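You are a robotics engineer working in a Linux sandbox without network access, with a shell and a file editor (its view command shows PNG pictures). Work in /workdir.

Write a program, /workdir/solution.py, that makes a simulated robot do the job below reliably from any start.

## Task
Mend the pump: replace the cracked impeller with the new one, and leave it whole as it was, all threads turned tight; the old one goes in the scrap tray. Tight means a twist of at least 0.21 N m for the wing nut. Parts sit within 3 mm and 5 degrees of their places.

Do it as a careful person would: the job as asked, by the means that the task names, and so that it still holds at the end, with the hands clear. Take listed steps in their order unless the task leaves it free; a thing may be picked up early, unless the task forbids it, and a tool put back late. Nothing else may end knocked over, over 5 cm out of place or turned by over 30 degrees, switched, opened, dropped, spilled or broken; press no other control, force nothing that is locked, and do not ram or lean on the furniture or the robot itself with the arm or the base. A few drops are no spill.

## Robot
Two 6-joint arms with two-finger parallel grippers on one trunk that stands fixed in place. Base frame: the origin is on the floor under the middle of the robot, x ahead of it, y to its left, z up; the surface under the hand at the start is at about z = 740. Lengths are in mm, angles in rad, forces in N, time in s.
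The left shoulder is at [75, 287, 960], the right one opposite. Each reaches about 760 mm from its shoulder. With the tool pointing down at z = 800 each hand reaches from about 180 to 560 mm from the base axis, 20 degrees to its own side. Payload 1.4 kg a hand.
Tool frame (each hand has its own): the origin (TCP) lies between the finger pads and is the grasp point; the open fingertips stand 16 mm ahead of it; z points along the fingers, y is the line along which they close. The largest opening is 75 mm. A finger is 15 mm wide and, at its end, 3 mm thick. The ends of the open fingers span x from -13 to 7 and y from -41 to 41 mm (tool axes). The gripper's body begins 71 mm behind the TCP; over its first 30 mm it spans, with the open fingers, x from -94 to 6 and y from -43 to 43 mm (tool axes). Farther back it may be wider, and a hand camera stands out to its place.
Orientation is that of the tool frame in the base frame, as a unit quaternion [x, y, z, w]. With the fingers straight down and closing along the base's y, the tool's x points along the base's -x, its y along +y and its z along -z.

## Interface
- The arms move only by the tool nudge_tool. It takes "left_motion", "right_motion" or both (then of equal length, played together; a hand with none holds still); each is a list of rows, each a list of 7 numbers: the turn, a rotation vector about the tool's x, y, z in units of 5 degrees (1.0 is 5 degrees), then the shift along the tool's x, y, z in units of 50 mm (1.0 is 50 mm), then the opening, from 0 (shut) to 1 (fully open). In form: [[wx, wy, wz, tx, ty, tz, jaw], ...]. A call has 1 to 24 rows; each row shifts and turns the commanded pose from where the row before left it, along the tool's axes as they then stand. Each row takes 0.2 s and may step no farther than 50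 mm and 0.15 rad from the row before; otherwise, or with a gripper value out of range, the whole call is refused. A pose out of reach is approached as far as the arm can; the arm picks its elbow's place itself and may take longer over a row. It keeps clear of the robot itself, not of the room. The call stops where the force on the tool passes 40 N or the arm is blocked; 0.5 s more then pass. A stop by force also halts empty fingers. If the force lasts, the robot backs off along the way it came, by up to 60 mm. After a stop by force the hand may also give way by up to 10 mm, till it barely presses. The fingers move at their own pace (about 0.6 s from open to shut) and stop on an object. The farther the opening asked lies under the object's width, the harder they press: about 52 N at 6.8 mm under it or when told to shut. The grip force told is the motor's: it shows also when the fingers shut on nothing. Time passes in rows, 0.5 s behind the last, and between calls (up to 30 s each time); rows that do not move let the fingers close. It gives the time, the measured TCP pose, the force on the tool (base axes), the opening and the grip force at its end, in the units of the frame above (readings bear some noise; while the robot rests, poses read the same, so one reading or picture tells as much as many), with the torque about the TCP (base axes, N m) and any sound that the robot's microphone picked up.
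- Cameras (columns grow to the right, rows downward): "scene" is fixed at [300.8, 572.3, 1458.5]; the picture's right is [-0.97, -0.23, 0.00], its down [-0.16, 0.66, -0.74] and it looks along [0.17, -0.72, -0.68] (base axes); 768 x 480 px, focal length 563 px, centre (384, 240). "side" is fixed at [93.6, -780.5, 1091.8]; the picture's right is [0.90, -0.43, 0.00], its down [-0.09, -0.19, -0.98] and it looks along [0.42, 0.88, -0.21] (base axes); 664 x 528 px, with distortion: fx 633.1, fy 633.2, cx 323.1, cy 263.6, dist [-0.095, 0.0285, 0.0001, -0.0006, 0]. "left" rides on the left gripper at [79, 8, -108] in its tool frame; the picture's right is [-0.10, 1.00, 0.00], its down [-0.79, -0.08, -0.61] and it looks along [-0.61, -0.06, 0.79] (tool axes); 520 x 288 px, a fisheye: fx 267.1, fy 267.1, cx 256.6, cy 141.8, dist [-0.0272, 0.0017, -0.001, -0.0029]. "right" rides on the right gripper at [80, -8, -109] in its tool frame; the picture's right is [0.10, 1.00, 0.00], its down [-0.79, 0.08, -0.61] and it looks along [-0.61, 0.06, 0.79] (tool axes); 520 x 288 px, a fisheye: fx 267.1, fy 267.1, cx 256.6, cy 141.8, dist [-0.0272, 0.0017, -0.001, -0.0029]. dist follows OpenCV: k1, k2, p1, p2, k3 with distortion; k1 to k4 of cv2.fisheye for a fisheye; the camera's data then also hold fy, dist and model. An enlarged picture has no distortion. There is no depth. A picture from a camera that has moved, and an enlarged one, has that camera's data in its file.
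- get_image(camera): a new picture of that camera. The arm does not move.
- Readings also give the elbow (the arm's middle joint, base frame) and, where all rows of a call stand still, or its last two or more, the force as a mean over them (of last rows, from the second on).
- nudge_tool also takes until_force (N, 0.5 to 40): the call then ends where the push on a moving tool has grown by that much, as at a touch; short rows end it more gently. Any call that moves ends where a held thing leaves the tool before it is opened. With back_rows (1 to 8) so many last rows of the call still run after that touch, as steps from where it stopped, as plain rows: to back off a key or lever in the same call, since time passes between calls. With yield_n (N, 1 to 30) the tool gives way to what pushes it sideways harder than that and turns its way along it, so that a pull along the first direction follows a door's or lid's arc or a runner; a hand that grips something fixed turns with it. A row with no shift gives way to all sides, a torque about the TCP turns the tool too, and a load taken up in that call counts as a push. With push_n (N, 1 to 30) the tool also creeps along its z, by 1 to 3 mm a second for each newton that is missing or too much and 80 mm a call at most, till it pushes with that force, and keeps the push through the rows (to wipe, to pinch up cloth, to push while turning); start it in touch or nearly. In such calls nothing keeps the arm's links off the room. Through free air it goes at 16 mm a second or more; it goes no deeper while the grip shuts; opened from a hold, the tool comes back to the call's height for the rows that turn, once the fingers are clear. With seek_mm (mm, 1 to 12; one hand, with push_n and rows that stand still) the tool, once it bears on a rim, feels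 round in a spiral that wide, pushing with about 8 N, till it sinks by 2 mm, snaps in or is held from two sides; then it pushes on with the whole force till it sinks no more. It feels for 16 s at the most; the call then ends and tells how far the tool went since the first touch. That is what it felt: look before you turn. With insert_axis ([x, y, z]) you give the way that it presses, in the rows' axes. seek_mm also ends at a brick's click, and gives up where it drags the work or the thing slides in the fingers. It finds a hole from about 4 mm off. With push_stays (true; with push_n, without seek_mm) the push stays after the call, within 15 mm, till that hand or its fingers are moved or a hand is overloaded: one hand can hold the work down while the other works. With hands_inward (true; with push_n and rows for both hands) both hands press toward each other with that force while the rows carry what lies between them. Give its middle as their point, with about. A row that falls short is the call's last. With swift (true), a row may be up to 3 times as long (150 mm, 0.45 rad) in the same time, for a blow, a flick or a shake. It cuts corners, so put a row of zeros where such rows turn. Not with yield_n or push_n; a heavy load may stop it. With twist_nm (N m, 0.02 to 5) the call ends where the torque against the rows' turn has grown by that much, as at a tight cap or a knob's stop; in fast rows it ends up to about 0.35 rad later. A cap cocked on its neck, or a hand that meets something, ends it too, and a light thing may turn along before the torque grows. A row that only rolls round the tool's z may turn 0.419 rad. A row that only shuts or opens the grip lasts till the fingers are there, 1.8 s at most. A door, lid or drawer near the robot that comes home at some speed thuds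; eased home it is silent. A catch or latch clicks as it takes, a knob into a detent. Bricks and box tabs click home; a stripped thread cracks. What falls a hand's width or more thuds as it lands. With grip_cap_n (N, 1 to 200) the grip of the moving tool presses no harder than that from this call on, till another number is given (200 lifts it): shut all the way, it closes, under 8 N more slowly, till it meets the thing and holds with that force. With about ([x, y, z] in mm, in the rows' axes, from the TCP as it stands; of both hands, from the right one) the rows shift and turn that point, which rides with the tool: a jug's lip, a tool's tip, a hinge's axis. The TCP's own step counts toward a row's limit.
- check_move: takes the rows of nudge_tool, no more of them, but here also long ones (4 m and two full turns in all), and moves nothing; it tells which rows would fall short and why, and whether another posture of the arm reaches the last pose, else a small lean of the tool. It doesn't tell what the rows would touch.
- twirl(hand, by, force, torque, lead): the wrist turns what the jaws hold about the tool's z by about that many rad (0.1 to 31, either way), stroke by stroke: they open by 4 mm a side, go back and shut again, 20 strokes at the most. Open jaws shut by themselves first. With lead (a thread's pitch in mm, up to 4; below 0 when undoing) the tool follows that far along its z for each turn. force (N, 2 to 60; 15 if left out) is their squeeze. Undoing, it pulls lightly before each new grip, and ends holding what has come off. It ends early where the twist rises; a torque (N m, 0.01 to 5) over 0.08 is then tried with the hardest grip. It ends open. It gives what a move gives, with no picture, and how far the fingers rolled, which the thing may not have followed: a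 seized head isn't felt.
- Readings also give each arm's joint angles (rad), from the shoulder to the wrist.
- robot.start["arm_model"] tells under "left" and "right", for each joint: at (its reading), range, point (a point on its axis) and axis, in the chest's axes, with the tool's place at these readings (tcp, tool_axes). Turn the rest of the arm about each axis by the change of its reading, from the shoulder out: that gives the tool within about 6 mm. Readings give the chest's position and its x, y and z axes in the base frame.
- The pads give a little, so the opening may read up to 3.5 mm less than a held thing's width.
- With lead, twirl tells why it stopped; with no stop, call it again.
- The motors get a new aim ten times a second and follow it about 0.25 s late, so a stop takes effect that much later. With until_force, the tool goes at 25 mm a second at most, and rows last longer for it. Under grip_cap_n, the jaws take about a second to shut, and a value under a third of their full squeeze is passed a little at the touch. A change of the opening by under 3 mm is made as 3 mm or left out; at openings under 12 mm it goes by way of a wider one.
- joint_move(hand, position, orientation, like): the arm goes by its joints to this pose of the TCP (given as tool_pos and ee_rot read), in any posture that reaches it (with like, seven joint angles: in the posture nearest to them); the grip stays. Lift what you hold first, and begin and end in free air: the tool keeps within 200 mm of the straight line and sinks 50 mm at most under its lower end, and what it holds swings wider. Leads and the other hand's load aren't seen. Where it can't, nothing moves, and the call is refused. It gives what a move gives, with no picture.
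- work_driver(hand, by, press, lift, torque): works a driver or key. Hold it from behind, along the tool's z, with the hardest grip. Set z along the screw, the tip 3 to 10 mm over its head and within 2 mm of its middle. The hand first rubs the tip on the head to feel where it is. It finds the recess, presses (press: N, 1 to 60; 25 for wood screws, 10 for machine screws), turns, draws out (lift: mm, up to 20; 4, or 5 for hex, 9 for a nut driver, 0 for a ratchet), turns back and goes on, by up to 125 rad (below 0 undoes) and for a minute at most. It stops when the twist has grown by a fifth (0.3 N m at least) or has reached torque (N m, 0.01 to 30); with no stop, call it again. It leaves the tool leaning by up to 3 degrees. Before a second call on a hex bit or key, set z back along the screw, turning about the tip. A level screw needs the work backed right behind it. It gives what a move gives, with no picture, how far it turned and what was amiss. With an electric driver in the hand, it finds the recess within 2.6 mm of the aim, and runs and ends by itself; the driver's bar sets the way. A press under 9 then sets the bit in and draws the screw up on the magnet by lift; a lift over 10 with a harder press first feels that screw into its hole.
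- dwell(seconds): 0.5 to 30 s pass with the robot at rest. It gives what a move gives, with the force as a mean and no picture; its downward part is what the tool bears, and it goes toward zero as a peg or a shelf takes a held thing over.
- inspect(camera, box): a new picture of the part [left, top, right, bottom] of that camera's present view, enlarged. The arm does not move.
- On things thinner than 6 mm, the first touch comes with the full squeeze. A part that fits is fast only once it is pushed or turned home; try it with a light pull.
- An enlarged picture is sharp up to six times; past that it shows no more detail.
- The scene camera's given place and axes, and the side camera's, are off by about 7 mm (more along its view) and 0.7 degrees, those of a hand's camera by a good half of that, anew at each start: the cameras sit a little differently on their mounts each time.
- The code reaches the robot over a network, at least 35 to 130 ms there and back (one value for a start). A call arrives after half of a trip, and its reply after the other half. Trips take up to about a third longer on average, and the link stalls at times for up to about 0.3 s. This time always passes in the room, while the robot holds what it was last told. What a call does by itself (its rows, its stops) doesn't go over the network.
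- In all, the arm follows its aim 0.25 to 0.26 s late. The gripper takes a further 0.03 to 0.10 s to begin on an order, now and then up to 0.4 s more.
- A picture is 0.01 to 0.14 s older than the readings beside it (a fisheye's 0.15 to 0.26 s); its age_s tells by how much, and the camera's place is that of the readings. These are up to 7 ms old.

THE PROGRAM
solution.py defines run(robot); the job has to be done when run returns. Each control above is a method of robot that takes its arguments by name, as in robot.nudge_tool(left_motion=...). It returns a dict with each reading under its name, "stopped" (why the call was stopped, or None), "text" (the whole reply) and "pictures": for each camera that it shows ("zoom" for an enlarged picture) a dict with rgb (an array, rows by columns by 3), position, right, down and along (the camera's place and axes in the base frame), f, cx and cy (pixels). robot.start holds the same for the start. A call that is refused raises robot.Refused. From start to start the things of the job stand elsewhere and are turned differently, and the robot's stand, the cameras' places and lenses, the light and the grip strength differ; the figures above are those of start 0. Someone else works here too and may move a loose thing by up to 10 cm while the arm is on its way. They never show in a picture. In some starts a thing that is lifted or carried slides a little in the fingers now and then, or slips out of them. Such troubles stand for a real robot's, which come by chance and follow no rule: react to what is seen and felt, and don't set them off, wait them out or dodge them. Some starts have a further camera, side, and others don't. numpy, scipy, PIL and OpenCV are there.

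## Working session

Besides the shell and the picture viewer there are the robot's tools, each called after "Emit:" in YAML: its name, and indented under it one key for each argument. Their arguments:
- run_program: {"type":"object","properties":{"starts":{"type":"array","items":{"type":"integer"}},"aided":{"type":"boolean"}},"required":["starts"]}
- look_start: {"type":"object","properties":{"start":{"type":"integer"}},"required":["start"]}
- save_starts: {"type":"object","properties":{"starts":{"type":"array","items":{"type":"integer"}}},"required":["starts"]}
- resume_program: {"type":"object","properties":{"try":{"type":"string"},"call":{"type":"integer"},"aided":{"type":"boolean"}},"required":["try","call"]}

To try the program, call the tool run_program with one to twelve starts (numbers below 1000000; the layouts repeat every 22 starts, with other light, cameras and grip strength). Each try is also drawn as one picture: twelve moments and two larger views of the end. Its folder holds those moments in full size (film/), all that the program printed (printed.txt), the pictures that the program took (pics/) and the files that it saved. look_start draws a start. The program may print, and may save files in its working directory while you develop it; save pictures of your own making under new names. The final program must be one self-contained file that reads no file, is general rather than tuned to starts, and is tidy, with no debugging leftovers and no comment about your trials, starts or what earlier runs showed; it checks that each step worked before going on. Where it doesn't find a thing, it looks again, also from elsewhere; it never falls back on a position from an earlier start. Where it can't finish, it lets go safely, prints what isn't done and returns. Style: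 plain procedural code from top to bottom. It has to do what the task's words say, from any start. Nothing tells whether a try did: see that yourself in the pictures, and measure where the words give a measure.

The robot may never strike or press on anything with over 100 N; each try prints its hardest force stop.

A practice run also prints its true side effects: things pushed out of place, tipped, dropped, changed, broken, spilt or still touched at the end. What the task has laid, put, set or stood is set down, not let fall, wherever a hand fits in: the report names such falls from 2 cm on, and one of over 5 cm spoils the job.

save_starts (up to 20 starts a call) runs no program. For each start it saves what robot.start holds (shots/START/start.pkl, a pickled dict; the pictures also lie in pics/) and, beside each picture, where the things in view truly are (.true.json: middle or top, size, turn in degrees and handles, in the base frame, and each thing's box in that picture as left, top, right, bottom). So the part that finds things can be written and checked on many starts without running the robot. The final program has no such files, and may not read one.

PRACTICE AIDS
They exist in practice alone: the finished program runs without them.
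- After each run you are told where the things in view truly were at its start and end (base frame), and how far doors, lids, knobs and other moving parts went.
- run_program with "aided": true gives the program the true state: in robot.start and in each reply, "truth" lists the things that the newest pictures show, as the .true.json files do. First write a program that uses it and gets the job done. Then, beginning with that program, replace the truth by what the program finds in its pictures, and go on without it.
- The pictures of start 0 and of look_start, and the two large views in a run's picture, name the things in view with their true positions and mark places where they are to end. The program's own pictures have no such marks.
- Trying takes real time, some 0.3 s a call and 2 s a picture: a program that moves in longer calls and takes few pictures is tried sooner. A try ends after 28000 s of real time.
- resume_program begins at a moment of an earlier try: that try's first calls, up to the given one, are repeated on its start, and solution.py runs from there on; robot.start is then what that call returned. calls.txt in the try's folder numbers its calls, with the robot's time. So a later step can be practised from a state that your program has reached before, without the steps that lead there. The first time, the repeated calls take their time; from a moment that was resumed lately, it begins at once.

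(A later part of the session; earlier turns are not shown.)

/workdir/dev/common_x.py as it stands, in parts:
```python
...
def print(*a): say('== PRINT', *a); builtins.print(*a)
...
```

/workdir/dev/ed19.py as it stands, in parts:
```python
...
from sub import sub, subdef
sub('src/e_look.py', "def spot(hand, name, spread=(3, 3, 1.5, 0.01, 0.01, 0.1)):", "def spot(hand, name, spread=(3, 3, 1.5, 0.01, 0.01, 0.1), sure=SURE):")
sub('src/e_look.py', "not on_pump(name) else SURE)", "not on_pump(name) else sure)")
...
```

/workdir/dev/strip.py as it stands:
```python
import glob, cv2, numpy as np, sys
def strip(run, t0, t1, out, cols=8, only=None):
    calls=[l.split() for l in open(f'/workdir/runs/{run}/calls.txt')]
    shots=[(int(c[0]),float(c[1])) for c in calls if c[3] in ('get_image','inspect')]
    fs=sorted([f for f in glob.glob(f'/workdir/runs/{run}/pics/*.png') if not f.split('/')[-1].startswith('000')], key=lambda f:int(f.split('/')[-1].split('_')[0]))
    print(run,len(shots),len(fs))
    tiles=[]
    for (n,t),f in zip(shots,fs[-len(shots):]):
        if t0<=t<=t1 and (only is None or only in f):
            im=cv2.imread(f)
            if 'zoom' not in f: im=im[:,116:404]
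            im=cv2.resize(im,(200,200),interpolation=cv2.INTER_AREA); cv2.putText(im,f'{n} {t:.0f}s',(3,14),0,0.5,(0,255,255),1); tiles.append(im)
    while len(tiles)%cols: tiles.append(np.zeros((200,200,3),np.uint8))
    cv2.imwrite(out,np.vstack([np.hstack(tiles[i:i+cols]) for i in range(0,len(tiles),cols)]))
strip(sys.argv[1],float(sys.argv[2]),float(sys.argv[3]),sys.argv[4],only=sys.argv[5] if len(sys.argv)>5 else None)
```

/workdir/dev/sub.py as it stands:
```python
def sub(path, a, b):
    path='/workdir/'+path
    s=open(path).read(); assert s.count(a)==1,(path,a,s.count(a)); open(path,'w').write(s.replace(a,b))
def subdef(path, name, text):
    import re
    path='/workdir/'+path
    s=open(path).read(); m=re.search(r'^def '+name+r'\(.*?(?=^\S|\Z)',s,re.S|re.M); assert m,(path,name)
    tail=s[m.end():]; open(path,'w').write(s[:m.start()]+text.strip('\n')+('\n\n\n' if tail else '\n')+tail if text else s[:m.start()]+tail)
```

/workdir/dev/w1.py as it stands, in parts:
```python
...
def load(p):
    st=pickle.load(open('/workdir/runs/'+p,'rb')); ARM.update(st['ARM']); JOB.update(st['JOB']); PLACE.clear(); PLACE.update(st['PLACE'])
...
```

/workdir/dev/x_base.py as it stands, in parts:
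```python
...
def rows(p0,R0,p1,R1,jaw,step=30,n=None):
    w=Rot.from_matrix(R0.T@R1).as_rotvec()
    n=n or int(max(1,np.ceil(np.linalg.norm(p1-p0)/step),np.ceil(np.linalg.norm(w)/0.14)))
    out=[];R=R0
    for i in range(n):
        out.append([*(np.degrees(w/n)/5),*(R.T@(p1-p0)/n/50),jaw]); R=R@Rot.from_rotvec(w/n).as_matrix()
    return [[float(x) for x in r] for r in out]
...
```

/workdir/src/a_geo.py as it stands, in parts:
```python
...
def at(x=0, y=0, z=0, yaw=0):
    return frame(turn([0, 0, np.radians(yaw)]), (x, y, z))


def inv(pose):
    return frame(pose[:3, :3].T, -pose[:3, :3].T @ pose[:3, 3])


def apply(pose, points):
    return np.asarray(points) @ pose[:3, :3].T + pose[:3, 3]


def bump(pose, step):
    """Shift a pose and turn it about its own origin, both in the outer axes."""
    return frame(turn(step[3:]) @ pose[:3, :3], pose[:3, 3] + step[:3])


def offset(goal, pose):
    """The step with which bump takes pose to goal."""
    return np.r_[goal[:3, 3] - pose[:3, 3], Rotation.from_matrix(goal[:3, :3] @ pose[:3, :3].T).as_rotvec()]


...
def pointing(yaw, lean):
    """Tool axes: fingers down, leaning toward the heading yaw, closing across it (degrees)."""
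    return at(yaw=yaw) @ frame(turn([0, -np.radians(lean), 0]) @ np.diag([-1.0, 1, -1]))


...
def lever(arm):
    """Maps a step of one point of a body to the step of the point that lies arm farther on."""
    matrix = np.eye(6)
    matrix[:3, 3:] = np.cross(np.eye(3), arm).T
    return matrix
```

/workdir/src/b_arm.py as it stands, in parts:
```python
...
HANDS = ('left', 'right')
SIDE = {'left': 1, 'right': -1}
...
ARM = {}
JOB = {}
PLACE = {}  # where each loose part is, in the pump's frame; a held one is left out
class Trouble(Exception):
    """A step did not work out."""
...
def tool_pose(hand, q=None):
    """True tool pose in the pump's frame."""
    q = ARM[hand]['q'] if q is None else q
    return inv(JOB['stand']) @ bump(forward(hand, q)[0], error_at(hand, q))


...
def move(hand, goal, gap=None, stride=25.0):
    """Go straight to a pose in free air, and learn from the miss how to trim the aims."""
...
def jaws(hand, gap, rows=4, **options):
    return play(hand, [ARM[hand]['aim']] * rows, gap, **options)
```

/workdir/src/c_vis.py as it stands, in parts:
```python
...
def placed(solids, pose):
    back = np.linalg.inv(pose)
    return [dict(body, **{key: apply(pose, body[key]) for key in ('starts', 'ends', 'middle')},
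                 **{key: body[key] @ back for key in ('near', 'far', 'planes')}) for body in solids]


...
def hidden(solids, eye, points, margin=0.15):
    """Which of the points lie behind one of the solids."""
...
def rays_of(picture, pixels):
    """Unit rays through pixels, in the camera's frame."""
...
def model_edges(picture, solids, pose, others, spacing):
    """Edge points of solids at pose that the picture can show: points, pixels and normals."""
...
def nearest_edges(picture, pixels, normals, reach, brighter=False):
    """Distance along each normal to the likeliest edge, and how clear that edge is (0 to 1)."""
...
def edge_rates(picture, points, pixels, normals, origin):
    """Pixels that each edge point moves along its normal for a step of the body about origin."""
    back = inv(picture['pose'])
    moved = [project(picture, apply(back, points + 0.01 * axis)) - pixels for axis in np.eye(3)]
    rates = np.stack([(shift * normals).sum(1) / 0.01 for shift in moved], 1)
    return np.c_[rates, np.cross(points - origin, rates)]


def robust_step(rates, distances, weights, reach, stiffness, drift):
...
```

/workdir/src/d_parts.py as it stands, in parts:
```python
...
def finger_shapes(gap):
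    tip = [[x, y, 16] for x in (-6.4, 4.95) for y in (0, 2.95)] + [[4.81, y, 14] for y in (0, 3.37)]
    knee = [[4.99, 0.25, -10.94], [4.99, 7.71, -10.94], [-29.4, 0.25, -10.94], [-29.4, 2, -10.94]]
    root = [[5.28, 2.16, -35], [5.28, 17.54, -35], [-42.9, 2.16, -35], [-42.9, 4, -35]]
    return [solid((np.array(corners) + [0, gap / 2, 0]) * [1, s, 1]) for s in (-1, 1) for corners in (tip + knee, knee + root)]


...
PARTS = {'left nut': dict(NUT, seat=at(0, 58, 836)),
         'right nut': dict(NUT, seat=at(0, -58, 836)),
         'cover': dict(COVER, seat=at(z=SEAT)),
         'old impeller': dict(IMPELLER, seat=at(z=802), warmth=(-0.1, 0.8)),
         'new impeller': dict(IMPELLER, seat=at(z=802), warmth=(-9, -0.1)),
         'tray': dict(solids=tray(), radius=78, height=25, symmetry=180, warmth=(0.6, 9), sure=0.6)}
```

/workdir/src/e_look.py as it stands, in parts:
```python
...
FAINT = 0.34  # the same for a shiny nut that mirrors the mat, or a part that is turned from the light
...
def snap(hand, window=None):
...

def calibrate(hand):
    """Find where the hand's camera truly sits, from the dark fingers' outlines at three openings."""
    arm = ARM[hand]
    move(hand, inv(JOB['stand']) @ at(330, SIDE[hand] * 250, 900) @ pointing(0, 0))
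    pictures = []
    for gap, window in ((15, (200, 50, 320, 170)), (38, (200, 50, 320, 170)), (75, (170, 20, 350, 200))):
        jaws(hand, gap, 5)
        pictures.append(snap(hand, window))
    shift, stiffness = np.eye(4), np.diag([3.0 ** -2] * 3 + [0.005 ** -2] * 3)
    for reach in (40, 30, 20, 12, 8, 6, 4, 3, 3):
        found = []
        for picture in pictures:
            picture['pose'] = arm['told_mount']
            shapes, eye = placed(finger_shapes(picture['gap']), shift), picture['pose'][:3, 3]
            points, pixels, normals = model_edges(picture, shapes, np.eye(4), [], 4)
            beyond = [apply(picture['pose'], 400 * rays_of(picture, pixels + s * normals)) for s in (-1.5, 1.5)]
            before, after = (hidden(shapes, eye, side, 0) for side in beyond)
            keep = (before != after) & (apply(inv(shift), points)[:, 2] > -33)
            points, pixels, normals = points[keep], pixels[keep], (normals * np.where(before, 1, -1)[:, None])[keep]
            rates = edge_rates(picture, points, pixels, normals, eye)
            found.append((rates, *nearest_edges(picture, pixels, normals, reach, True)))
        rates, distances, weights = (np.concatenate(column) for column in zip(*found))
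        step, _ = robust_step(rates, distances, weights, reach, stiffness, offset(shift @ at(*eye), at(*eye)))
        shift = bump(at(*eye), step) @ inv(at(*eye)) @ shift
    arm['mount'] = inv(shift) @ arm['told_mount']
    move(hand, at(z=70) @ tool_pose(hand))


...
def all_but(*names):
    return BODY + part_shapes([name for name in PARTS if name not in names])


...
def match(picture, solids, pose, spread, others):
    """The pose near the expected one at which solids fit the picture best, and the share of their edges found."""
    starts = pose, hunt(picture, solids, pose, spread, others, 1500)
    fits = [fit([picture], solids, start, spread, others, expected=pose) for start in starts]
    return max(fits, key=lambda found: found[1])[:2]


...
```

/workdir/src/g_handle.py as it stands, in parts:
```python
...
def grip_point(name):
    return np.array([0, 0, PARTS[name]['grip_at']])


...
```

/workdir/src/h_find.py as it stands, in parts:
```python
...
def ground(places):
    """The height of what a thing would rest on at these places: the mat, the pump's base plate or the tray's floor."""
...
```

```bash
cd /workdir; grep -h "mount" runs/061_start344/log.txt runs/061_start366/log.txt; grep -h "examine" runs/061_start366/log.txt runs/061_start344/log.txt | cut -c1-175 | sed 's/  */ /g'; cat > dev/w3.py <<'EOF'
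exec(open('/workdir/dev/w1.py').read().split("if __name__")[0])
def pic(run,n):
    p=pickle.load(open(glob.glob(f'/workdir/runs/{run}/k/{n:04d}_*.pkl')[0],'rb')); p['rgb']=cv2.imdecode(p['rgb'],1); return p
def draw(p,solids,pose,others,reach=3):
    im=p['rgb'][...,::-1].copy()
    _,px,nr=model_edges(p,solids,pose,[*others,*p['hand']],4); d,w=nearest_edges(p,px,nr,reach)
    for (x,y),a,b in zip(px,d,w): cv2.circle(im,(int(round(x)),int(round(y))),1,(0,255,0) if abs(a)<1.2 and b>0.5 else (255,0,0) if abs(a)<1.2 else (0,0,255),-1)
    return im
if __name__=='__main__':
    run=sys.argv[1]; load(run+'/'+sys.argv[2]); tiles=[]
    for n in map(int,sys.argv[3:]):
        p=pic(run,n); hand=p['of']; name=p['holds']; tool=p['pose']@inv(p['mount']); exp=tool@p['grasp']
        PLACE.clear(); PLACE.update(p['place']); others=all_but(name)
        axes = lever(exp[:3, 3] - tool[:3, 3]) @ np.kron(np.eye(2), tool[:3, :3])
        for sy in (0.7,2.0):
            pose,share=match(p,PARTS[name]['solids'],exp,axes@np.diag([2,sy,2,0.02,0.06,0.04]),others)
            print(n,name,sy,p['rgb'].shape,round(share,2),apply(inv(tool)@pose,grip_point(name)),np.degrees(offset(inv(tool)@pose,p['grasp'])[3:]))
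            if sy==0.7: tiles.append(draw(p,PARTS[name]['solids'],pose,others))
    cv2.imwrite('/workdir/v/w3.png',np.hstack([cv2.resize(t,(700,700)) for t in tiles]))
EOF
python3 dev/w3.py 061_start344 cp_442.pkl 456 492
```

```text
#8|10s mount left [-3.81 -1.69 -0.34  0.05 -0.07  0.04]
#16|20s mount right [-4.42  2.25  4.06  0.    0.05  0.2 ]
#8|9s mount left [ 1.94 -2.2   2.19  0.07 -0.05 -0.03]
#16|19s mount right [ 0.67 -0.26  0.91  0.11 -0.18 -0.18]
#174|377s examine True 0.0 30.8 1 0.69 [-104. 73.4 781.6] yaw 157.2 tilt 0.9 [-1. 0.3 0.2 -0.3 -0.9 -1.1] ('true', (array([-105., 74., 793.]), 67.0, 1, [783.0, 804.0
#318|716s examine True 0.0 30.8 1 0.67 [-122.6 -29.6 785.4] yaw -35.8 tilt 0.8 [-1.7 1. -1.5 -0.5 0.3 0.7] ('true', (array([-120., -29., 796.]), 53.0, 1, [785.0, 807.0
#344|767s examine True 0.0 30.5 1 0.74 [-93.4 296. 780.3] yaw 42.5 tilt 1.2 [-0.3 -0. -0.2 -0.2 0.2 0.3] ('true', (array([-98., 292., 793.]), -47.0, 0, [781.0, 805.0]))
#378|844s examine True 0.0 17.0 1 0.69 [-118.8 -103. 777.5] yaw -13.8 tilt 0.3 [-0. 0.1 -0.4 0.1 -0. 0.1] ('true', (array([-118., -102., 799.]), -104.0, 0, [777.0, 821
#403|892s examine True 0.34 11.0 22 0.51 [ 70.8 -246.4 810.9] yaw 0.3 tilt 0.7 [ 0.8 0.7 -0.2 -0.2 0.3 0.1] ('true', (array([ 70., -243., 833.]), -90.0, 0, [811.0, 855.
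#429|951s examine True 0.18 13.8 22 0.69 [ 2.9 -1.5 862.9] yaw 0.0 tilt 0.4 [ 0.6 -0.4 -1.1 0.5 0.6 -0.1] ('true', (array([ 2., -1., 886.]), -150.0, 0, [864.0, 908.0]))
#434|968s examine True 0.0 17.0 22 0.69 [ 0.8 -0.7 833.4] yaw -0.2 tilt 0.7 [-0.6 0.3 0.8 -0.2 -0.2 0.1] ('true', (array([ 0., 0., 856.]), -150.0, 1, [833.0, 878.0]))
#467|1055s examine True 0.0 30.5 1 0.78 [ 0.3 1.8 880.6] yaw -0.5 tilt 0.2 [-0.6 0.2 0.3 0.1 0.3 -0.5] ('true', (array([ 1., 1., 892.]), -90.0, 0, [879.0, 904.0]))
#472|1065s examine True 0.0 30.5 1 0.75 [ -0.4 0.4 843.1] yaw 0.1 tilt 0.3 [-0. 0. -0.1 0.1 0.1 0.1] ('true', (array([ 0., 0., 854.]), -89.0, 0, [843.0, 866.0]))
#495|1102s examine True 0.0 30.8 1 0.76 [ 1.3 56.7 877.2] yaw 159.6 tilt 0.5 [-0.1 -0.1 -0.5 -0.2 0.1 -0.2] ('true', (array([ 1., 57., 887.]), 70.0, 0, [877.0, 898.0]))
#500|1111s examine True 0.0 30.8 1 0.71 [ -0.5 57.9 844.1] yaw 160.7 tilt 0.3 [-0.1 -0. 0.1 -0.3 0.2 0.6] ('true', (array([ 0., 58., 854.]), 70.0, 0, [843.0, 865.0]))
#662|1507s examine True 0.0 30.8 1 0.77 [ 0.9 -58.6 879.2] yaw -19.9 tilt 0.7 [-0.4 0.1 -0.4 -0.3 0.2 0.2] ('true', (array([ 1., -59., 890.]), 70.0, 1, [879.0, 901.0]))
#667|1517s examine True 0.0 30.8 1 0.71 [ 1.1 -57.6 847.9] yaw -20.4 tilt 0.2 [ 0. -0.1 -0.1 -0.2 0.2 -0.3] ('true', (array([ 1., -58., 859.]), 70.0, 1, [848.0, 870.0]))
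#182|402s examine True 0.0 30.8 1 0.47 [-105.5 93.5 781.4] yaw 161.2 tilt 1.6 [ 1.6 3.8 0.7 1.6 -1.4 1.2] ('true', (array([-105., 92., 792.]), 68.0, 0, [781.0, 802.0
#308|703s examine False 0.0 30.8 2 0.4 [-124.6 21.2 787.6] yaw -27.4 tilt 1.1 [ 2.1 3.1 1.2 0.3 -1.8 2.4] ('true', (array([-125., 21., 799.]), 56.0, 3, [788.0, 810.0
#333|753s examine False 0.0 30.4 2 0.4 [-94.3 299.8 783.3] yaw 43.4 tilt 2.6 [-1.3 1.6 1.8 1.4 1.5 1.1] ('true', (array([-96., 297., 793.]), -47.0, 0, [781.0, 804.0]))
#364|819s examine True 0.0 16.4 1 0.66 [-119.6 -116. 779.6] yaw -15.2 tilt 1.0 [ 3.4 2.5 -1.3 0.5 -0.1 0.2] ('true', (array([-118., -115., 802.]), -105.0, 1, [779.0, 824
#389|869s examine True 0.34 10.9 22 0.54 [ 72.1 -242.7 810.7] yaw -1.4 tilt 0.8 [ 1.1 0.4 -2.1 -0.4 0.2 -0.1] ('true', (array([ 73., -239., 833.]), -91.0, 1, [811.0, 856
#415|925s examine True 0.2 13.3 22 0.63 [ 2.5 4.5 861.2] yaw -0.2 tilt 0.8 [ 3. 2.7 -0.9 0.2 0.3 -0.4] ('true', (array([ 2., 5., 884.]), -150.0, 0, [862.0, 907.0]))
#420|943s examine True 0.0 17.2 22 0.64 [ 0.7 -0.4 832.9] yaw 0.4 tilt 0.5 [-0.3 0.3 0.5 -0.2 0.1 0.4] ('true', (array([ 0., 0., 855.]), -149.0, 1, [833.0, 878.0]))
#456|1041s examine False 0.0 30.4 2 0.39 [ 3. 3.3 881.9] yaw 1.2 tilt 2.4 [ 0.2 2.5 1.2 1.8 -1. 1.1] ('true', (array([ 5., 5., 892.]), -89.0, 1, [879.0, 904.0]))
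#460|1051s examine False 0.0 30.4 2 0.37 [-77.2 300.8 783.2] yaw 42.7 tilt 2.0 [-1.3 1.8 1. 1.8 0.8 1.2] ('true', (array([-80., 298., 792.]), -48.0, 1, [781.0, 804.0]))
#488|1112s examine False 0.0 30.4 2 0.4 [ -0.6 4. 879.7] yaw -1.2 tilt 2.1 [-1.2 2.2 0.1 1.8 -0.4 -1.4] ('true', (array([ 3., 6., 888.]), -92.0, 0, [876.0, 900.0]))
#492|1121s examine False 0.0 30.0 2 0.38 [-31.4 195.5 782.9] yaw 25.1 tilt 1.8 [-1.9 1.3 0.2 1.8 0.5 -1.2] ('true', (array([-30., 196., 791.]), -66.0, 1, [778.0, 803.0]))
#548|1221s examine True 0.0 30.4 1 0.43 [ 2.7 2.3 881.3] yaw 1.3 tilt 2.3 [-0.3 2.9 0.6 2. -1. 1.1] ('true', (array([ 4., 4., 892.]), -89.0, 1, [880.0, 904.0]))
#553|1232s examine True 0.0 30.0 1 0.5 [ -1.3 -0.7 844. ] yaw 1.1 tilt 0.5 [ 0.4 0.1 -0.3 -0.3 -0.4 0.7] ('true', (array([ 0., 1., 855.]), -90.0, 3, [839.0, 870.0]))
#576|1276s examine True 0.0 30.8 1 0.66 [ 4.5 61.4 878.6] yaw 160.9 tilt 1.4 [ 2.2 3.7 -0.8 0.9 -0.8 1.1] ('true', (array([ 4., 62., 889.]), 70.0, 0, [878.0, 900.0]))
#581|1286s examine True 0.0 30.8 1 0.63 [ -0.3 58.5 844.7] yaw 159.9 tilt 1.3 [ 0.2 -0.1 0.1 -1. -0.6 -0.1] ('true', (array([ 0., 58., 854.]), 69.0, 2, [843.0, 865.0]))
#732|1685s examine False 0.0 30.8 2 0.31 [ 3.7 -57.5 880.2] yaw -36.9 tilt 0.8 [ 3.1 1.6 -0.4 -0.1 -0.3 3. ] ('true', (array([ 4., -56., 890.]), 50.0, 3, [879.0, 902.0]))
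#736|1693s examine True 0.0 30.8 1 0.52 [-119.8 17. 782. ] yaw -28.9 tilt 0.1 [ 2.7 2.9 -0.5 -0.1 -0.5 3.1] ('true', (array([-120., 17., 792.]), 58.0, 1, [781.0, 803.
#764|1752s examine True 0.0 30.8 1 0.59 [ 3.9 -54.6 879.6] yaw -36.9 tilt 0.5 [ 3.2 2.5 -0.5 0.1 -0.2 2.5] ('true', (array([ 5., -54., 890.]), 51.0, 1, [879.0, 901.0]))
#769|1764s examine True 0.0 30.8 1 0.59 [ 0.6 -59.1 847.8] yaw -40.4 tilt 0.3 [ 0.2 -0.2 -0.2 -0.2 0.2 -0.3] ('true', (array([ 1., -58., 859.]), 48.0, 1, [848.0, 870.0]))
456 cover 0.7 (520, 520, 3) 0.39 [-3.2  1.7  7. ] [-2.5 -0.7 -0.7]
456 cover 2.0 (520, 520, 3) 0.75 [-3.1  3.9  7.6] [-0.3  0.1  0.2]
492 cover 0.7 (520, 520, 3) 0.38 [-1.2  0.7  5.5] [-1.3  0.7  1.6]
492 cover 2.0 (520, 520, 3) 0.67 [-2.5  3.7  8.9] [0.5 0.3 2.1]
```

View /workdir/v/w3.png

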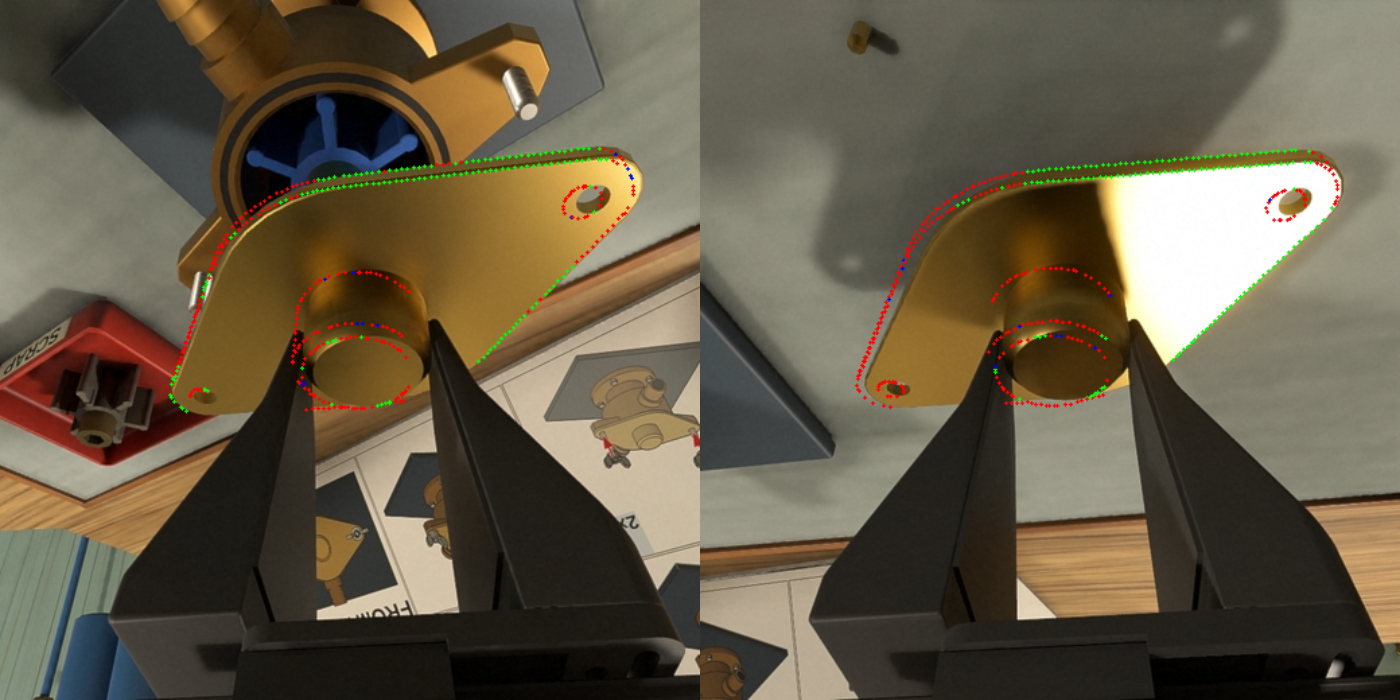

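```bash
cd /workdir; ls runs/061_start344/k | head -8; cat > dev/w4.py <<'EOF'
exec(open('/workdir/dev/w3.py').read().split("if __name__=='__main__':\n    run")[0])
run=sys.argv[1]; load(run+'/'+sorted(glob.glob(f'/workdir/runs/{run}/cp_s*.pkl'))[0].split('/')[-1]); rows=[]
fs=sorted(glob.glob(f'/workdir/runs/{run}/k/*.pkl'))[:6]
for h,ff in zip(HANDS,(fs[:3],fs[3:])):
    tiles=[]
    for f in ff:
        p=pic(run,int(f.split('/')[-1][:4])); p['pose']=ARM[h]['mount']; p['hand']=[]
        tiles.append(cv2.resize(draw(p,finger_shapes(p['gap']),np.eye(4),[]),(500,500)))
    rows.append(np.hstack(tiles))
cv2.imwrite('/workdir/v/w4.png',np.vstack(rows))
EOF
python3 dev/w4.py 061_start344
```

```text
0003_z.pkl
0005_z.pkl
0007_z.pkl
0011_z.pkl
0013_z.pkl
0015_z.pkl
0021_w.pkl
0022_z.pkl
```

View /workdir/v/w4.png

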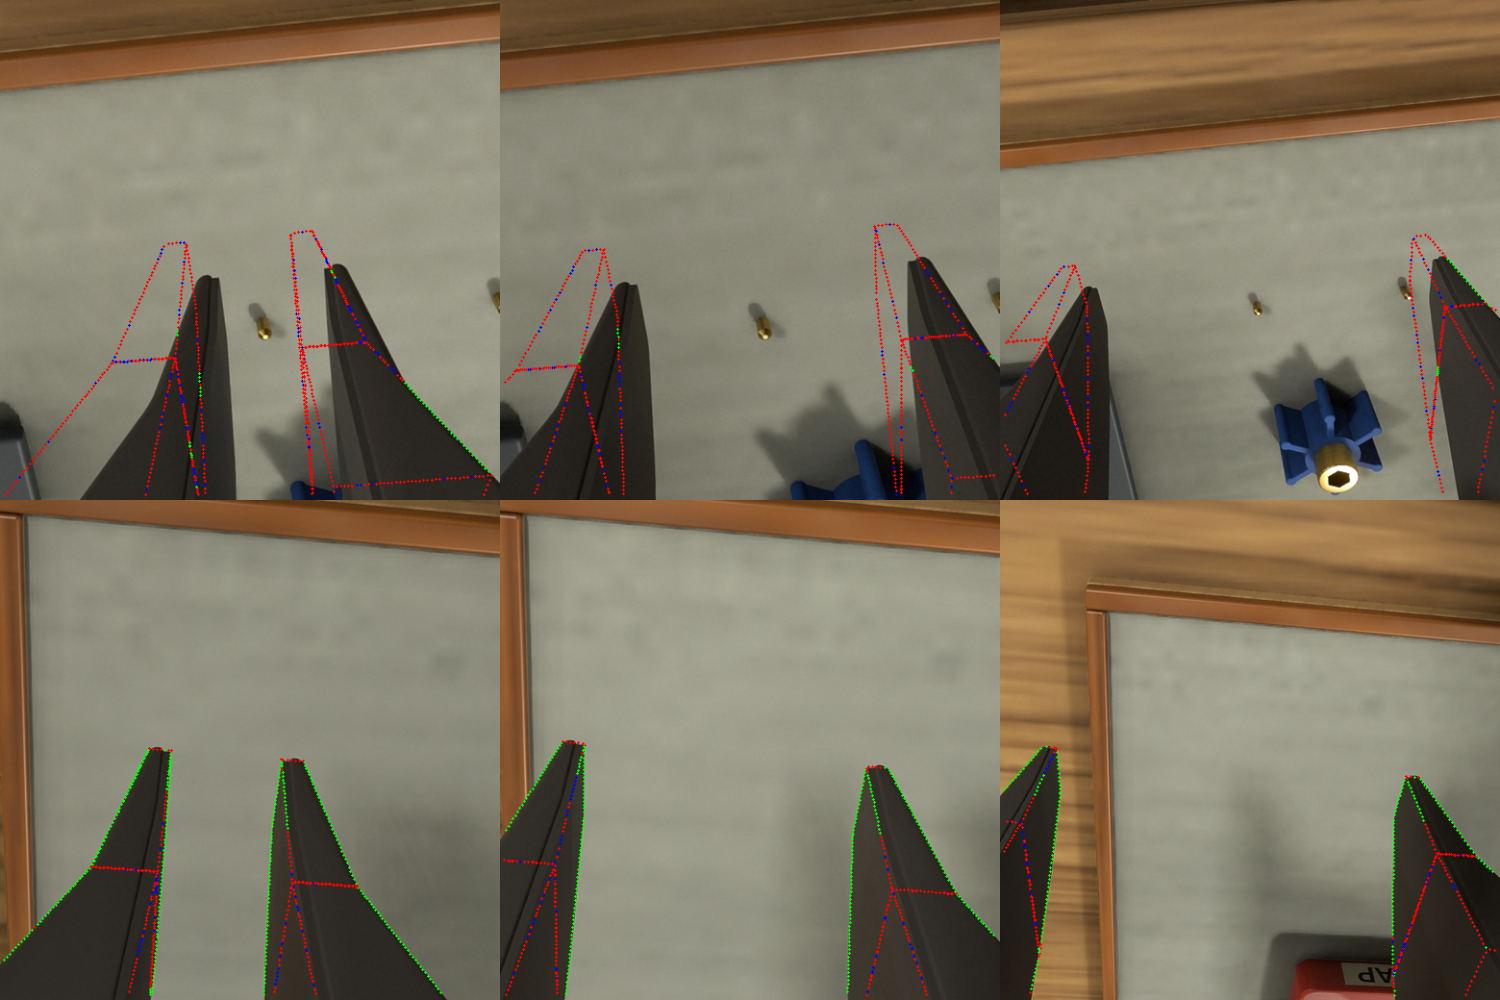

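```bash
cd /workdir; ls runs/060_start366/pics | head -16; cat runs/060_start366/pics/00[12]_zoom.json | head -c 900; echo; head -18 runs/060_start366/calls.txt | tr '\n' ';'; python3 - <<'EOF'
import pickle,glob,numpy as np
np.set_printoptions(precision=3,suppress=True)
for f in sorted(glob.glob('/workdir/runs/0[456]*/cp_s[45]?.pkl'))[-8:]:
    st=pickle.load(open(f,'rb')); a=st['ARM']['left']; print(f.split('/')[-2], a['told_mount'][:3,3], a['told_mount'][:3,2], a['told_mount'][:3,0], a['mount'][:3,3])
EOF
```

```text
000_left.json
000_left.png
000_right.json
000_right.png
000_scene.json
000_scene.png
000_side.json
000_side.png
003_zoom.json
003_zoom.png
006_zoom.json
006_zoom.png
008_zoom.json
008_zoom.png
013_zoom.json
013_zoom.png

1 2.2 s nudge_tool;2 4.1 s nudge_tool;3 4.2 s inspect;4 6.0 s nudge_tool;5 6.0 s inspect;6 8.0 s nudge_tool;7 8.1 s inspect;8 9.8 s nudge_tool;9 12.8 s nudge_tool;10 14.8 s nudge_tool;11 14.8 s inspect;12 16.6 s nudge_tool;13 16.7 s inspect;14 18.4 s nudge_tool;15 18.5 s inspect;16 20.2 s nudge_tool;17 22.8 s nudge_tool;18 24.0 s nudge_tool;054_start14 [  80.874    8.25  -109.33 ] [-0.61  -0.059  0.79 ] [-0.098  0.995 -0.001] [  79.299    6.314 -108.472]
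054_start15 [  80.916    7.403 -109.299] [-0.61  -0.059  0.79 ] [-0.098  0.995 -0.001] [  77.053    8.657 -108.368]
054_start21 [  80.035    8.49  -109.591] [-0.609 -0.062  0.791] [-0.097  0.995  0.003] [  86.855   10.543 -113.62 ]
054_start3 [  80.667    7.915 -109.496] [-0.609 -0.058  0.791] [-0.097  0.995 -0.002] [  83.061    6.522 -106.627]
054_start5 [  81.093    7.674 -109.348] [-0.61 -0.06  0.79] [-0.098  0.995  0.   ] [  80.183    7.363 -106.783]
054_start9 [  81.127    8.177 -108.998] [-0.612 -0.059  0.789] [-0.098  0.995 -0.001] [  83.056    8.539 -115.204]
061_start344 [  80.142    8.613 -109.396] [-0.608 -0.061  0.792] [-0.099  0.995  0.001] [  76.333    6.924 -109.738]
061_start366 [  80.527    6.887 -109.825] [-0.608 -0.057  0.792] [-0.095  0.995 -0.002] [  82.47     4.687 -107.639]cat: 'runs/060_start366/pics/00[12]_zoom.json': No such file or directory
```

```bash
cd /workdir; cat runs/060_start366/pics/003_zoom.json | tr -d ' \n'; echo; cat > dev/cal.py <<'EOF'
exec(open('/workdir/dev/w1.py').read().split("if __name__")[0])
import json, os
st=pickle.load(open('/workdir/runs/054_start5/cp_s53.pkl','rb')); TOLD={h:st['ARM'][h]['told_mount'] for h in HANDS}
def sets():
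    seen=set()
    for d in sorted(glob.glob('/workdir/runs/0[3-9]*_start*'),reverse=True):
        s=int(d.split('start')[1])
        if s in seen or not os.path.exists(d+'/calls.txt'): continue
        calls=[l.split() for l in open(d+'/calls.txt')][:16]
        if [int(c[0]) for c in calls if c[3]=='inspect']!=[3,5,7,11,13,15]: continue
        fs=sorted(glob.glob(d+'/pics/*_zoom.png'),key=lambda f:int(f.split('/')[-1].split('_')[0]))[:6]
        if len(fs)<6 or int(fs[0].split('/')[-1][:3])>5 or int(fs[5].split('/')[-1].split('_')[0])>22: continue
        js=[json.load(open(f[:-3]+'json')) for f in fs]
        if not all(abs(j['f']-js[0]['f'])<60 for j in (js[1],js[3],js[4])) or js[2]['f']>0.8*js[0]['f']: continue
        seen.add(s)
        for h,k in (('left',0),('right',3)):
            ps=[]
            for f,j,g in zip(fs[k:k+3],js[k:k+3],(15,38,74.9)):
                ps.append(dict(j,rgb=cv2.imread(f)[...,::-1].copy(),blur=1.0,gap=g))
            # the enlarged picture's own axes, relative to the first one
            yield d.split('/')[-1],h,ps
def old(pictures,told,shift=np.eye(4),reaches=(40, 30, 20, 12, 8, 6, 4, 3, 3)):
    stiffness = np.diag([3.0 ** -2] * 3 + [0.005 ** -2] * 3)
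    for reach in reaches:
        found = []
        for picture in pictures:
            picture['pose'] = told
            shapes, eye = placed(finger_shapes(picture['gap']), shift), picture['pose'][:3, 3]
            points, pixels, normals = model_edges(picture, shapes, np.eye(4), [], 4)
            beyond = [apply(picture['pose'], 400 * rays_of(picture, pixels + s * normals)) for s in (-1.5, 1.5)]
            before, after = (hidden(shapes, eye, side, 0) for side in beyond)
            keep = (before != after) & (apply(inv(shift), points)[:, 2] > -33)
            points, pixels, normals = points[keep], pixels[keep], (normals * np.where(before, 1, -1)[:, None])[keep]
            rates = edge_rates(picture, points, pixels, normals, eye)
            found.append((rates, *nearest_edges(picture, pixels, normals, reach, True)))
        rates, distances, weights = (np.concatenate(column) for column in zip(*found))
        step, _ = robust_step(rates, distances, weights, reach, stiffness, offset(shift @ at(*eye), at(*eye)))
        shift = bump(at(*eye), step) @ inv(at(*eye)) @ shift
    return shift, (weights*(abs(distances-rates@step)<1.5)).mean()
if __name__=='__main__':
    import time
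    for run,h,ps in sets():
        t=time.time(); sh,share=old(ps,TOLD[h]); print(run,h,round(share,2),offset(inv(sh)@TOLD[h],TOLD[h])[:3],round(time.time()-t,2),flush=True)
EOF
timeout 560 python3 dev/cal.py > /tmp/cal_old.txt; wc -l /tmp/cal_old.txt; sort -k3 -n /tmp/cal_old.txt | head -14; sort -k3 -n /tmp/cal_old.txt | tail -2; python3 - <<'EOF'
import pickle,glob
for f in sorted(glob.glob('/workdir/runs/061_start344/k/*.pkl'))[:6]: print(pickle.load(open(f,'rb'))['gap'],end=' ')
EOF
```

```text
{"position":[247.9,255.9,1010.2],"right":[0.0944,0.9955,0.0071],"down":[0.793,-0.0795,0.604],"along":[0.6018,-0.0513,-0.7969],"f":1085.6,"cx":244.6,"cy":400.4,"age_s":0.191}
166 /tmp/cal_old.txt
037_start124 left 0.12 [ 0.9 -4.7 -1.4] 0.12
037_start127 left 0.19 [ 1.2 -5.1 11.7] 0.11
059_start301 left 0.37 [-5.  -1.6  7.8] 0.12
034_start110 left 0.56 [-1.7 -0.5 -0.5] 0.13
061_start366 left 0.56 [ 1.7 -2.9  2. ] 0.13
059_start309 left 0.59 [-0.2  0.6 -6.3] 0.13
060_start322 left 0.61 [-5.8  1.9 -0.2] 0.12
048_start210 left 0.65 [-4.  -3.4  4.1] 0.12
048_start209 left 0.66 [-7.7  3.5  2.1] 0.13
048_start205 left 0.73 [-3.4  0.9  4.6] 0.13
049_start139 left 0.73 [ 1.6 -2.3 -4.9] 0.12
034_start109 right 0.74 [ 0.8  2.1 -2.1] 0.12
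049_start138 right 0.74 [2.9 0.3 0. ] 0.12
050_start216 right 0.74 [-2.5  0.1 -0.1] 0.13
048_start201 left 0.97 [1.1 2.2 3.8] 0.13
050_start219 left 0.97 [-0.7 -1.9 -0.9] 0.13
14.4 37.4 74.5 14.8 37.8 74.9 
```

```bash
cd /workdir; cat > dev/cal2.py <<'EOF'
exec(open('/workdir/dev/cal.py').read().split("if __name__=='__main__':\n    import time")[0])
import time
for run,h,ps in sets():
    t=time.time(); res=[]
    for a,b in product((0,-4,4,-8,8),repeat=2):
        sh,share=old(ps,TOLD[h],at(*(TOLD[h][:3,:2]@[a,b])),(30,20,12,8,6,4,3,3))
        res.append((share,offset(inv(sh)@TOLD[h],TOLD[h])[:3]))
    best=max(res,key=lambda r:r[0]); near=[r[0] for r in res if np.linalg.norm(r[1]-best[1])<1.0]; far=[r[0] for r in res if np.linalg.norm(r[1]-best[1])>=2.5]
    print(run,h,round(best[0],2),best[1],'first',round(res[0][0],2),'near',len(near),round(min(near),2),'wrong best',round(max(far+[0]),2),round(time.time()-t,1),flush=True)
EOF
timeout 575 python3 dev/cal2.py > /tmp/cal_new.txt; wc -l /tmp/cal_new.txt; sort -k3 -n /tmp/cal_new.txt | head -12; echo; grep -E 'start(124|127|301|344) left' /tmp/cal_new.txt; echo; awk '{print $(NF-1), $0}' /tmp/cal_new.txt | sort -n | tail -5;  echo; awk '{print $(NF-5), $0}' /tmp/cal_new.txt | sort -n | head -4
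```

```text
166 /tmp/cal_new.txt
034_start110 left 0.56 [-1.7 -0.5 -0.5] first 0.56 near 9 0.56 wrong best 0.28 2.6
061_start366 left 0.56 [ 1.7 -2.9  2. ] first 0.56 near 11 0.56 wrong best 0.22 2.4
059_start309 left 0.59 [-0.2  0.6 -6.3] first 0.59 near 7 0.58 wrong best 0.35 2.4
060_start322 left 0.61 [-5.8  1.9 -0.2] first 0.61 near 7 0.61 wrong best 0.27 2.5
048_start210 left 0.65 [-4.  -3.4  4.1] first 0.65 near 11 0.65 wrong best 0.28 2.6
048_start209 left 0.66 [-7.7  3.5  2.1] first 0.66 near 9 0.66 wrong best 0.28 2.7
048_start205 left 0.73 [-3.4  0.9  4.7] first 0.73 near 12 0.73 wrong best 0.29 2.7
034_start109 right 0.74 [ 0.8  2.1 -2.1] first 0.74 near 10 0.73 wrong best 0.31 2.7
049_start138 right 0.74 [2.9 0.3 0. ] first 0.74 near 12 0.74 wrong best 0.33 2.6
049_start139 left 0.74 [ 1.6 -2.3 -4.9] first 0.73 near 9 0.73 wrong best 0.25 2.7
049_start138 left 0.75 [-2.2  0.3 -3.1] first 0.75 near 11 0.74 wrong best 0.3 2.7
050_start216 right 0.75 [-2.5  0.1 -0.1] first 0.74 near 12 0.74 wrong best 0.3 2.5

061_start344 left 0.79 [ 0.7 -4.9  1.1] first 0.05 near 11 0.78 wrong best 0.1 2.3
059_start301 left 0.76 [-8.5 -2.3  2.8] first 0.36 near 6 0.76 wrong best 0.36 2.4
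037_start127 left 0.8 [ 1.5 -7.1  0.3] first 0.08 near 9 0.8 wrong best 0.2 2.5
037_start124 left 0.79 [-0.7 -6.4  4.8] first 0.03 near 9 0.79 wrong best 0.13 2.6

0.42 048_start202 right 0.9 [ 0.4 -1.2  1.5] first 0.9 near 10 0.9 wrong best 0.42 2.7
0.43 048_start208 right 0.94 [-1.  -0.5  3.9] first 0.94 near 11 0.93 wrong best 0.43 2.7
0.43 054_start1 right 0.9 [-0.   1.2 -0.7] first 0.9 near 8 0.9 wrong best 0.43 2.4
0.43 054_start3 right 0.93 [ 4.1 -0.5  0.6] first 0.93 near 10 0.93 wrong best 0.43 2.4
0.44 034_start114 right 0.8 [ 5.8 -1.8 -7.1] first 0.79 near 8 0.79 wrong best 0.44 2.7

6 040_start133 left 0.76 [-8.3  2.   1.4] first 0.76 near 6 0.75 wrong best 0.33 2.8
6 050_start215 left 0.84 [-4.5  1.1  0.8] first 0.84 near 6 0.84 wrong best 0.34 2.4
6 054_start15 left 0.77 [-4.7  1.   1.7] first 0.77 near 6 0.77 wrong best 0.3 2.4
6 059_start301 left 0.76 [-8.5 -2.3  2.8] first 0.36 near 6 0.76 wrong best 0.36 2.4
```

```bash
cd /workdir; cat > dev/ed24.py <<'EOF'
from sub import *
subdef('src/e_look.py', 'calibrate', '''
def fit_fingers(pictures, shift):
    """Shift the fingers on to their dark outlines. Gives the shift and the share of the outlines that was found."""
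    eye, stiffness = pictures[0]['pose'][:3, 3], np.diag([3.0 ** -2] * 3 + [0.005 ** -2] * 3)
    for reach in (30, 20, 12, 8, 6, 4, 3, 3):
        found = []
        for picture in pictures:
            shapes = placed(finger_shapes(picture['gap']), shift)
            points, pixels, normals = model_edges(picture, shapes, np.eye(4), [], 4)
            beyond = [apply(picture['pose'], 400 * rays_of(picture, pixels + s * normals)) for s in (-1.5, 1.5)]
            before, after = (hidden(shapes, eye, side, 0) for side in beyond)
            keep = (before != after) & (apply(inv(shift), points)[:, 2] > -33)
            points, pixels, normals = points[keep], pixels[keep], (normals * np.where(before, 1, -1)[:, None])[keep]
            rates = edge_rates(picture, points, pixels, normals, eye)
            found.append((rates, *nearest_edges(picture, pixels, normals, reach, True)))
        rates, distances, weights = (np.concatenate(column) for column in zip(*found))
        step, _ = robust_step(rates, distances, weights, reach, stiffness, offset(shift @ at(*eye), at(*eye)))
        shift = bump(at(*eye), step) @ inv(at(*eye)) @ shift
    return shift, (weights * (abs(distances - rates @ step) < 1.5)).mean()


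def calibrate(hand):
    """Find where the hand's camera truly sits, from the fingers' outlines at three openings; if need be, over other ground."""
    told, best = ARM[hand]['told_mount'], 0.0
    guesses = [at(*told[:3, :2] @ aside) for aside in product(range(-8, 9, 4), repeat=2)]
    for x, y in ((330, 250), (330, 150), (270, 330)):
        move(hand, inv(JOB['stand']) @ at(x, SIDE[hand] * y, 900) @ pointing(0, 0))
        pictures = []
        for gap, window in ((15, (200, 50, 320, 170)), (38, (200, 50, 320, 170)), (75, (170, 20, 350, 200))):
            jaws(hand, gap, 5)
            pictures.append(dict(snap(hand, window), pose=told))
        for shift, share in (fit_fingers(pictures, guess) for guess in guesses):
            if share > best:
                best, ARM[hand]['mount'] = share, inv(shift) @ told
        if best > 0.5:
            break
    move(hand, at(z=70) @ tool_pose(hand))
    if best < FAINT:
        raise Trouble('the %s camera does not show the fingers' % hand)
''')
EOF
cd dev && python3 ed24.py; cd ..; python3 - <<'EOF'
import re
c=[l.split() for l in open('/workdir/runs/060_start366/calls.txt')]
print(len(c)); print([ (x[0],x[1]) for x in c if x[3]=='joint_move'])
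EOF
python3 dev/strip.py 060_start366 250 720 v/s366.png zoom
```

```text
1002
[]
060_start366 299 299
```

View /workdir/runs/060_start366/film.png

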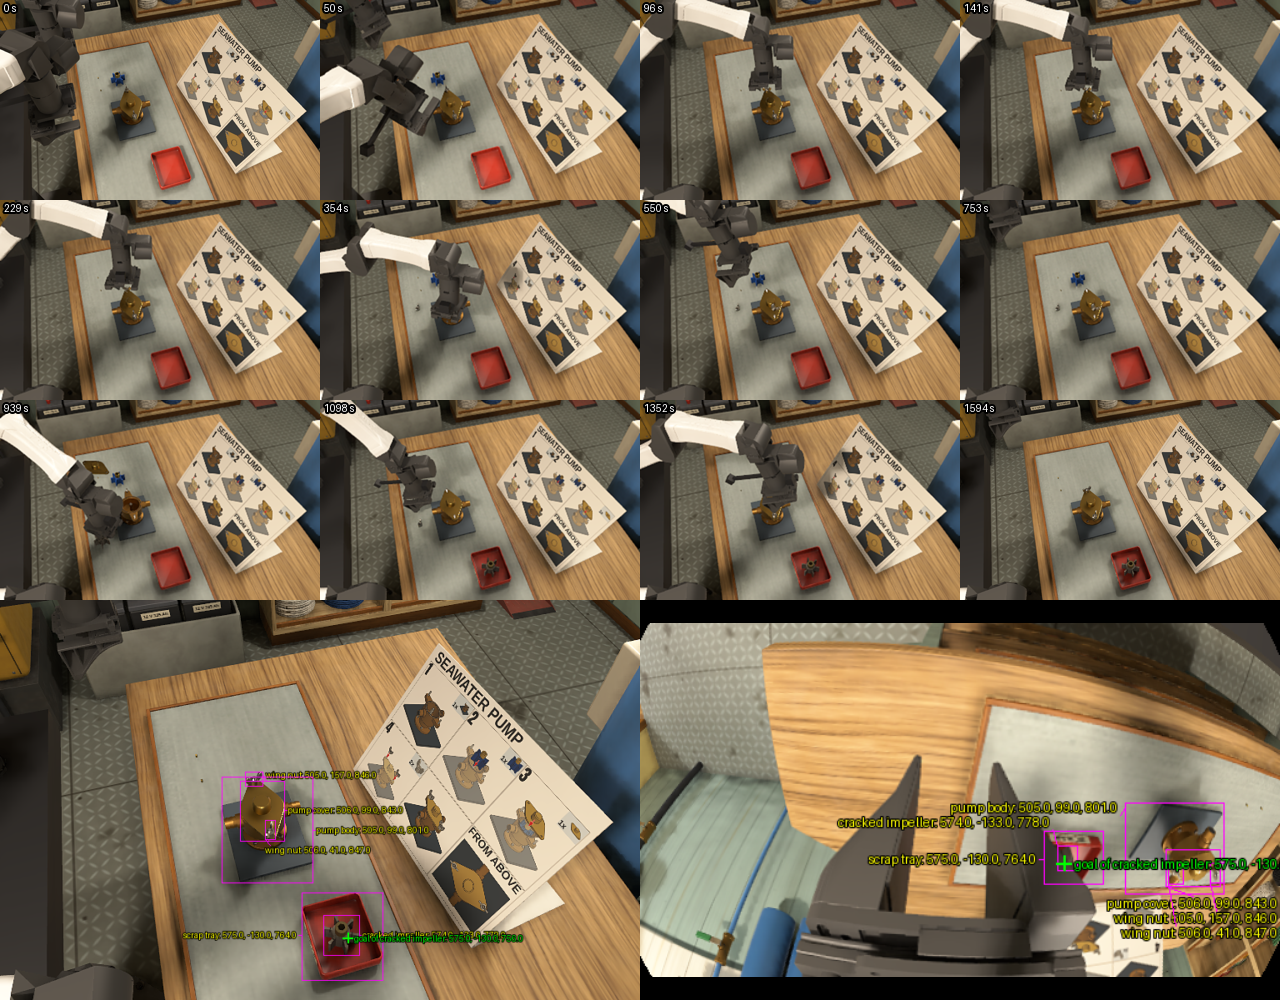

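```bash
cd /workdir; python3 dev/strip.py 060_start366 400 830 v/s366.png zoom
```

```text
060_start366 299 299
```

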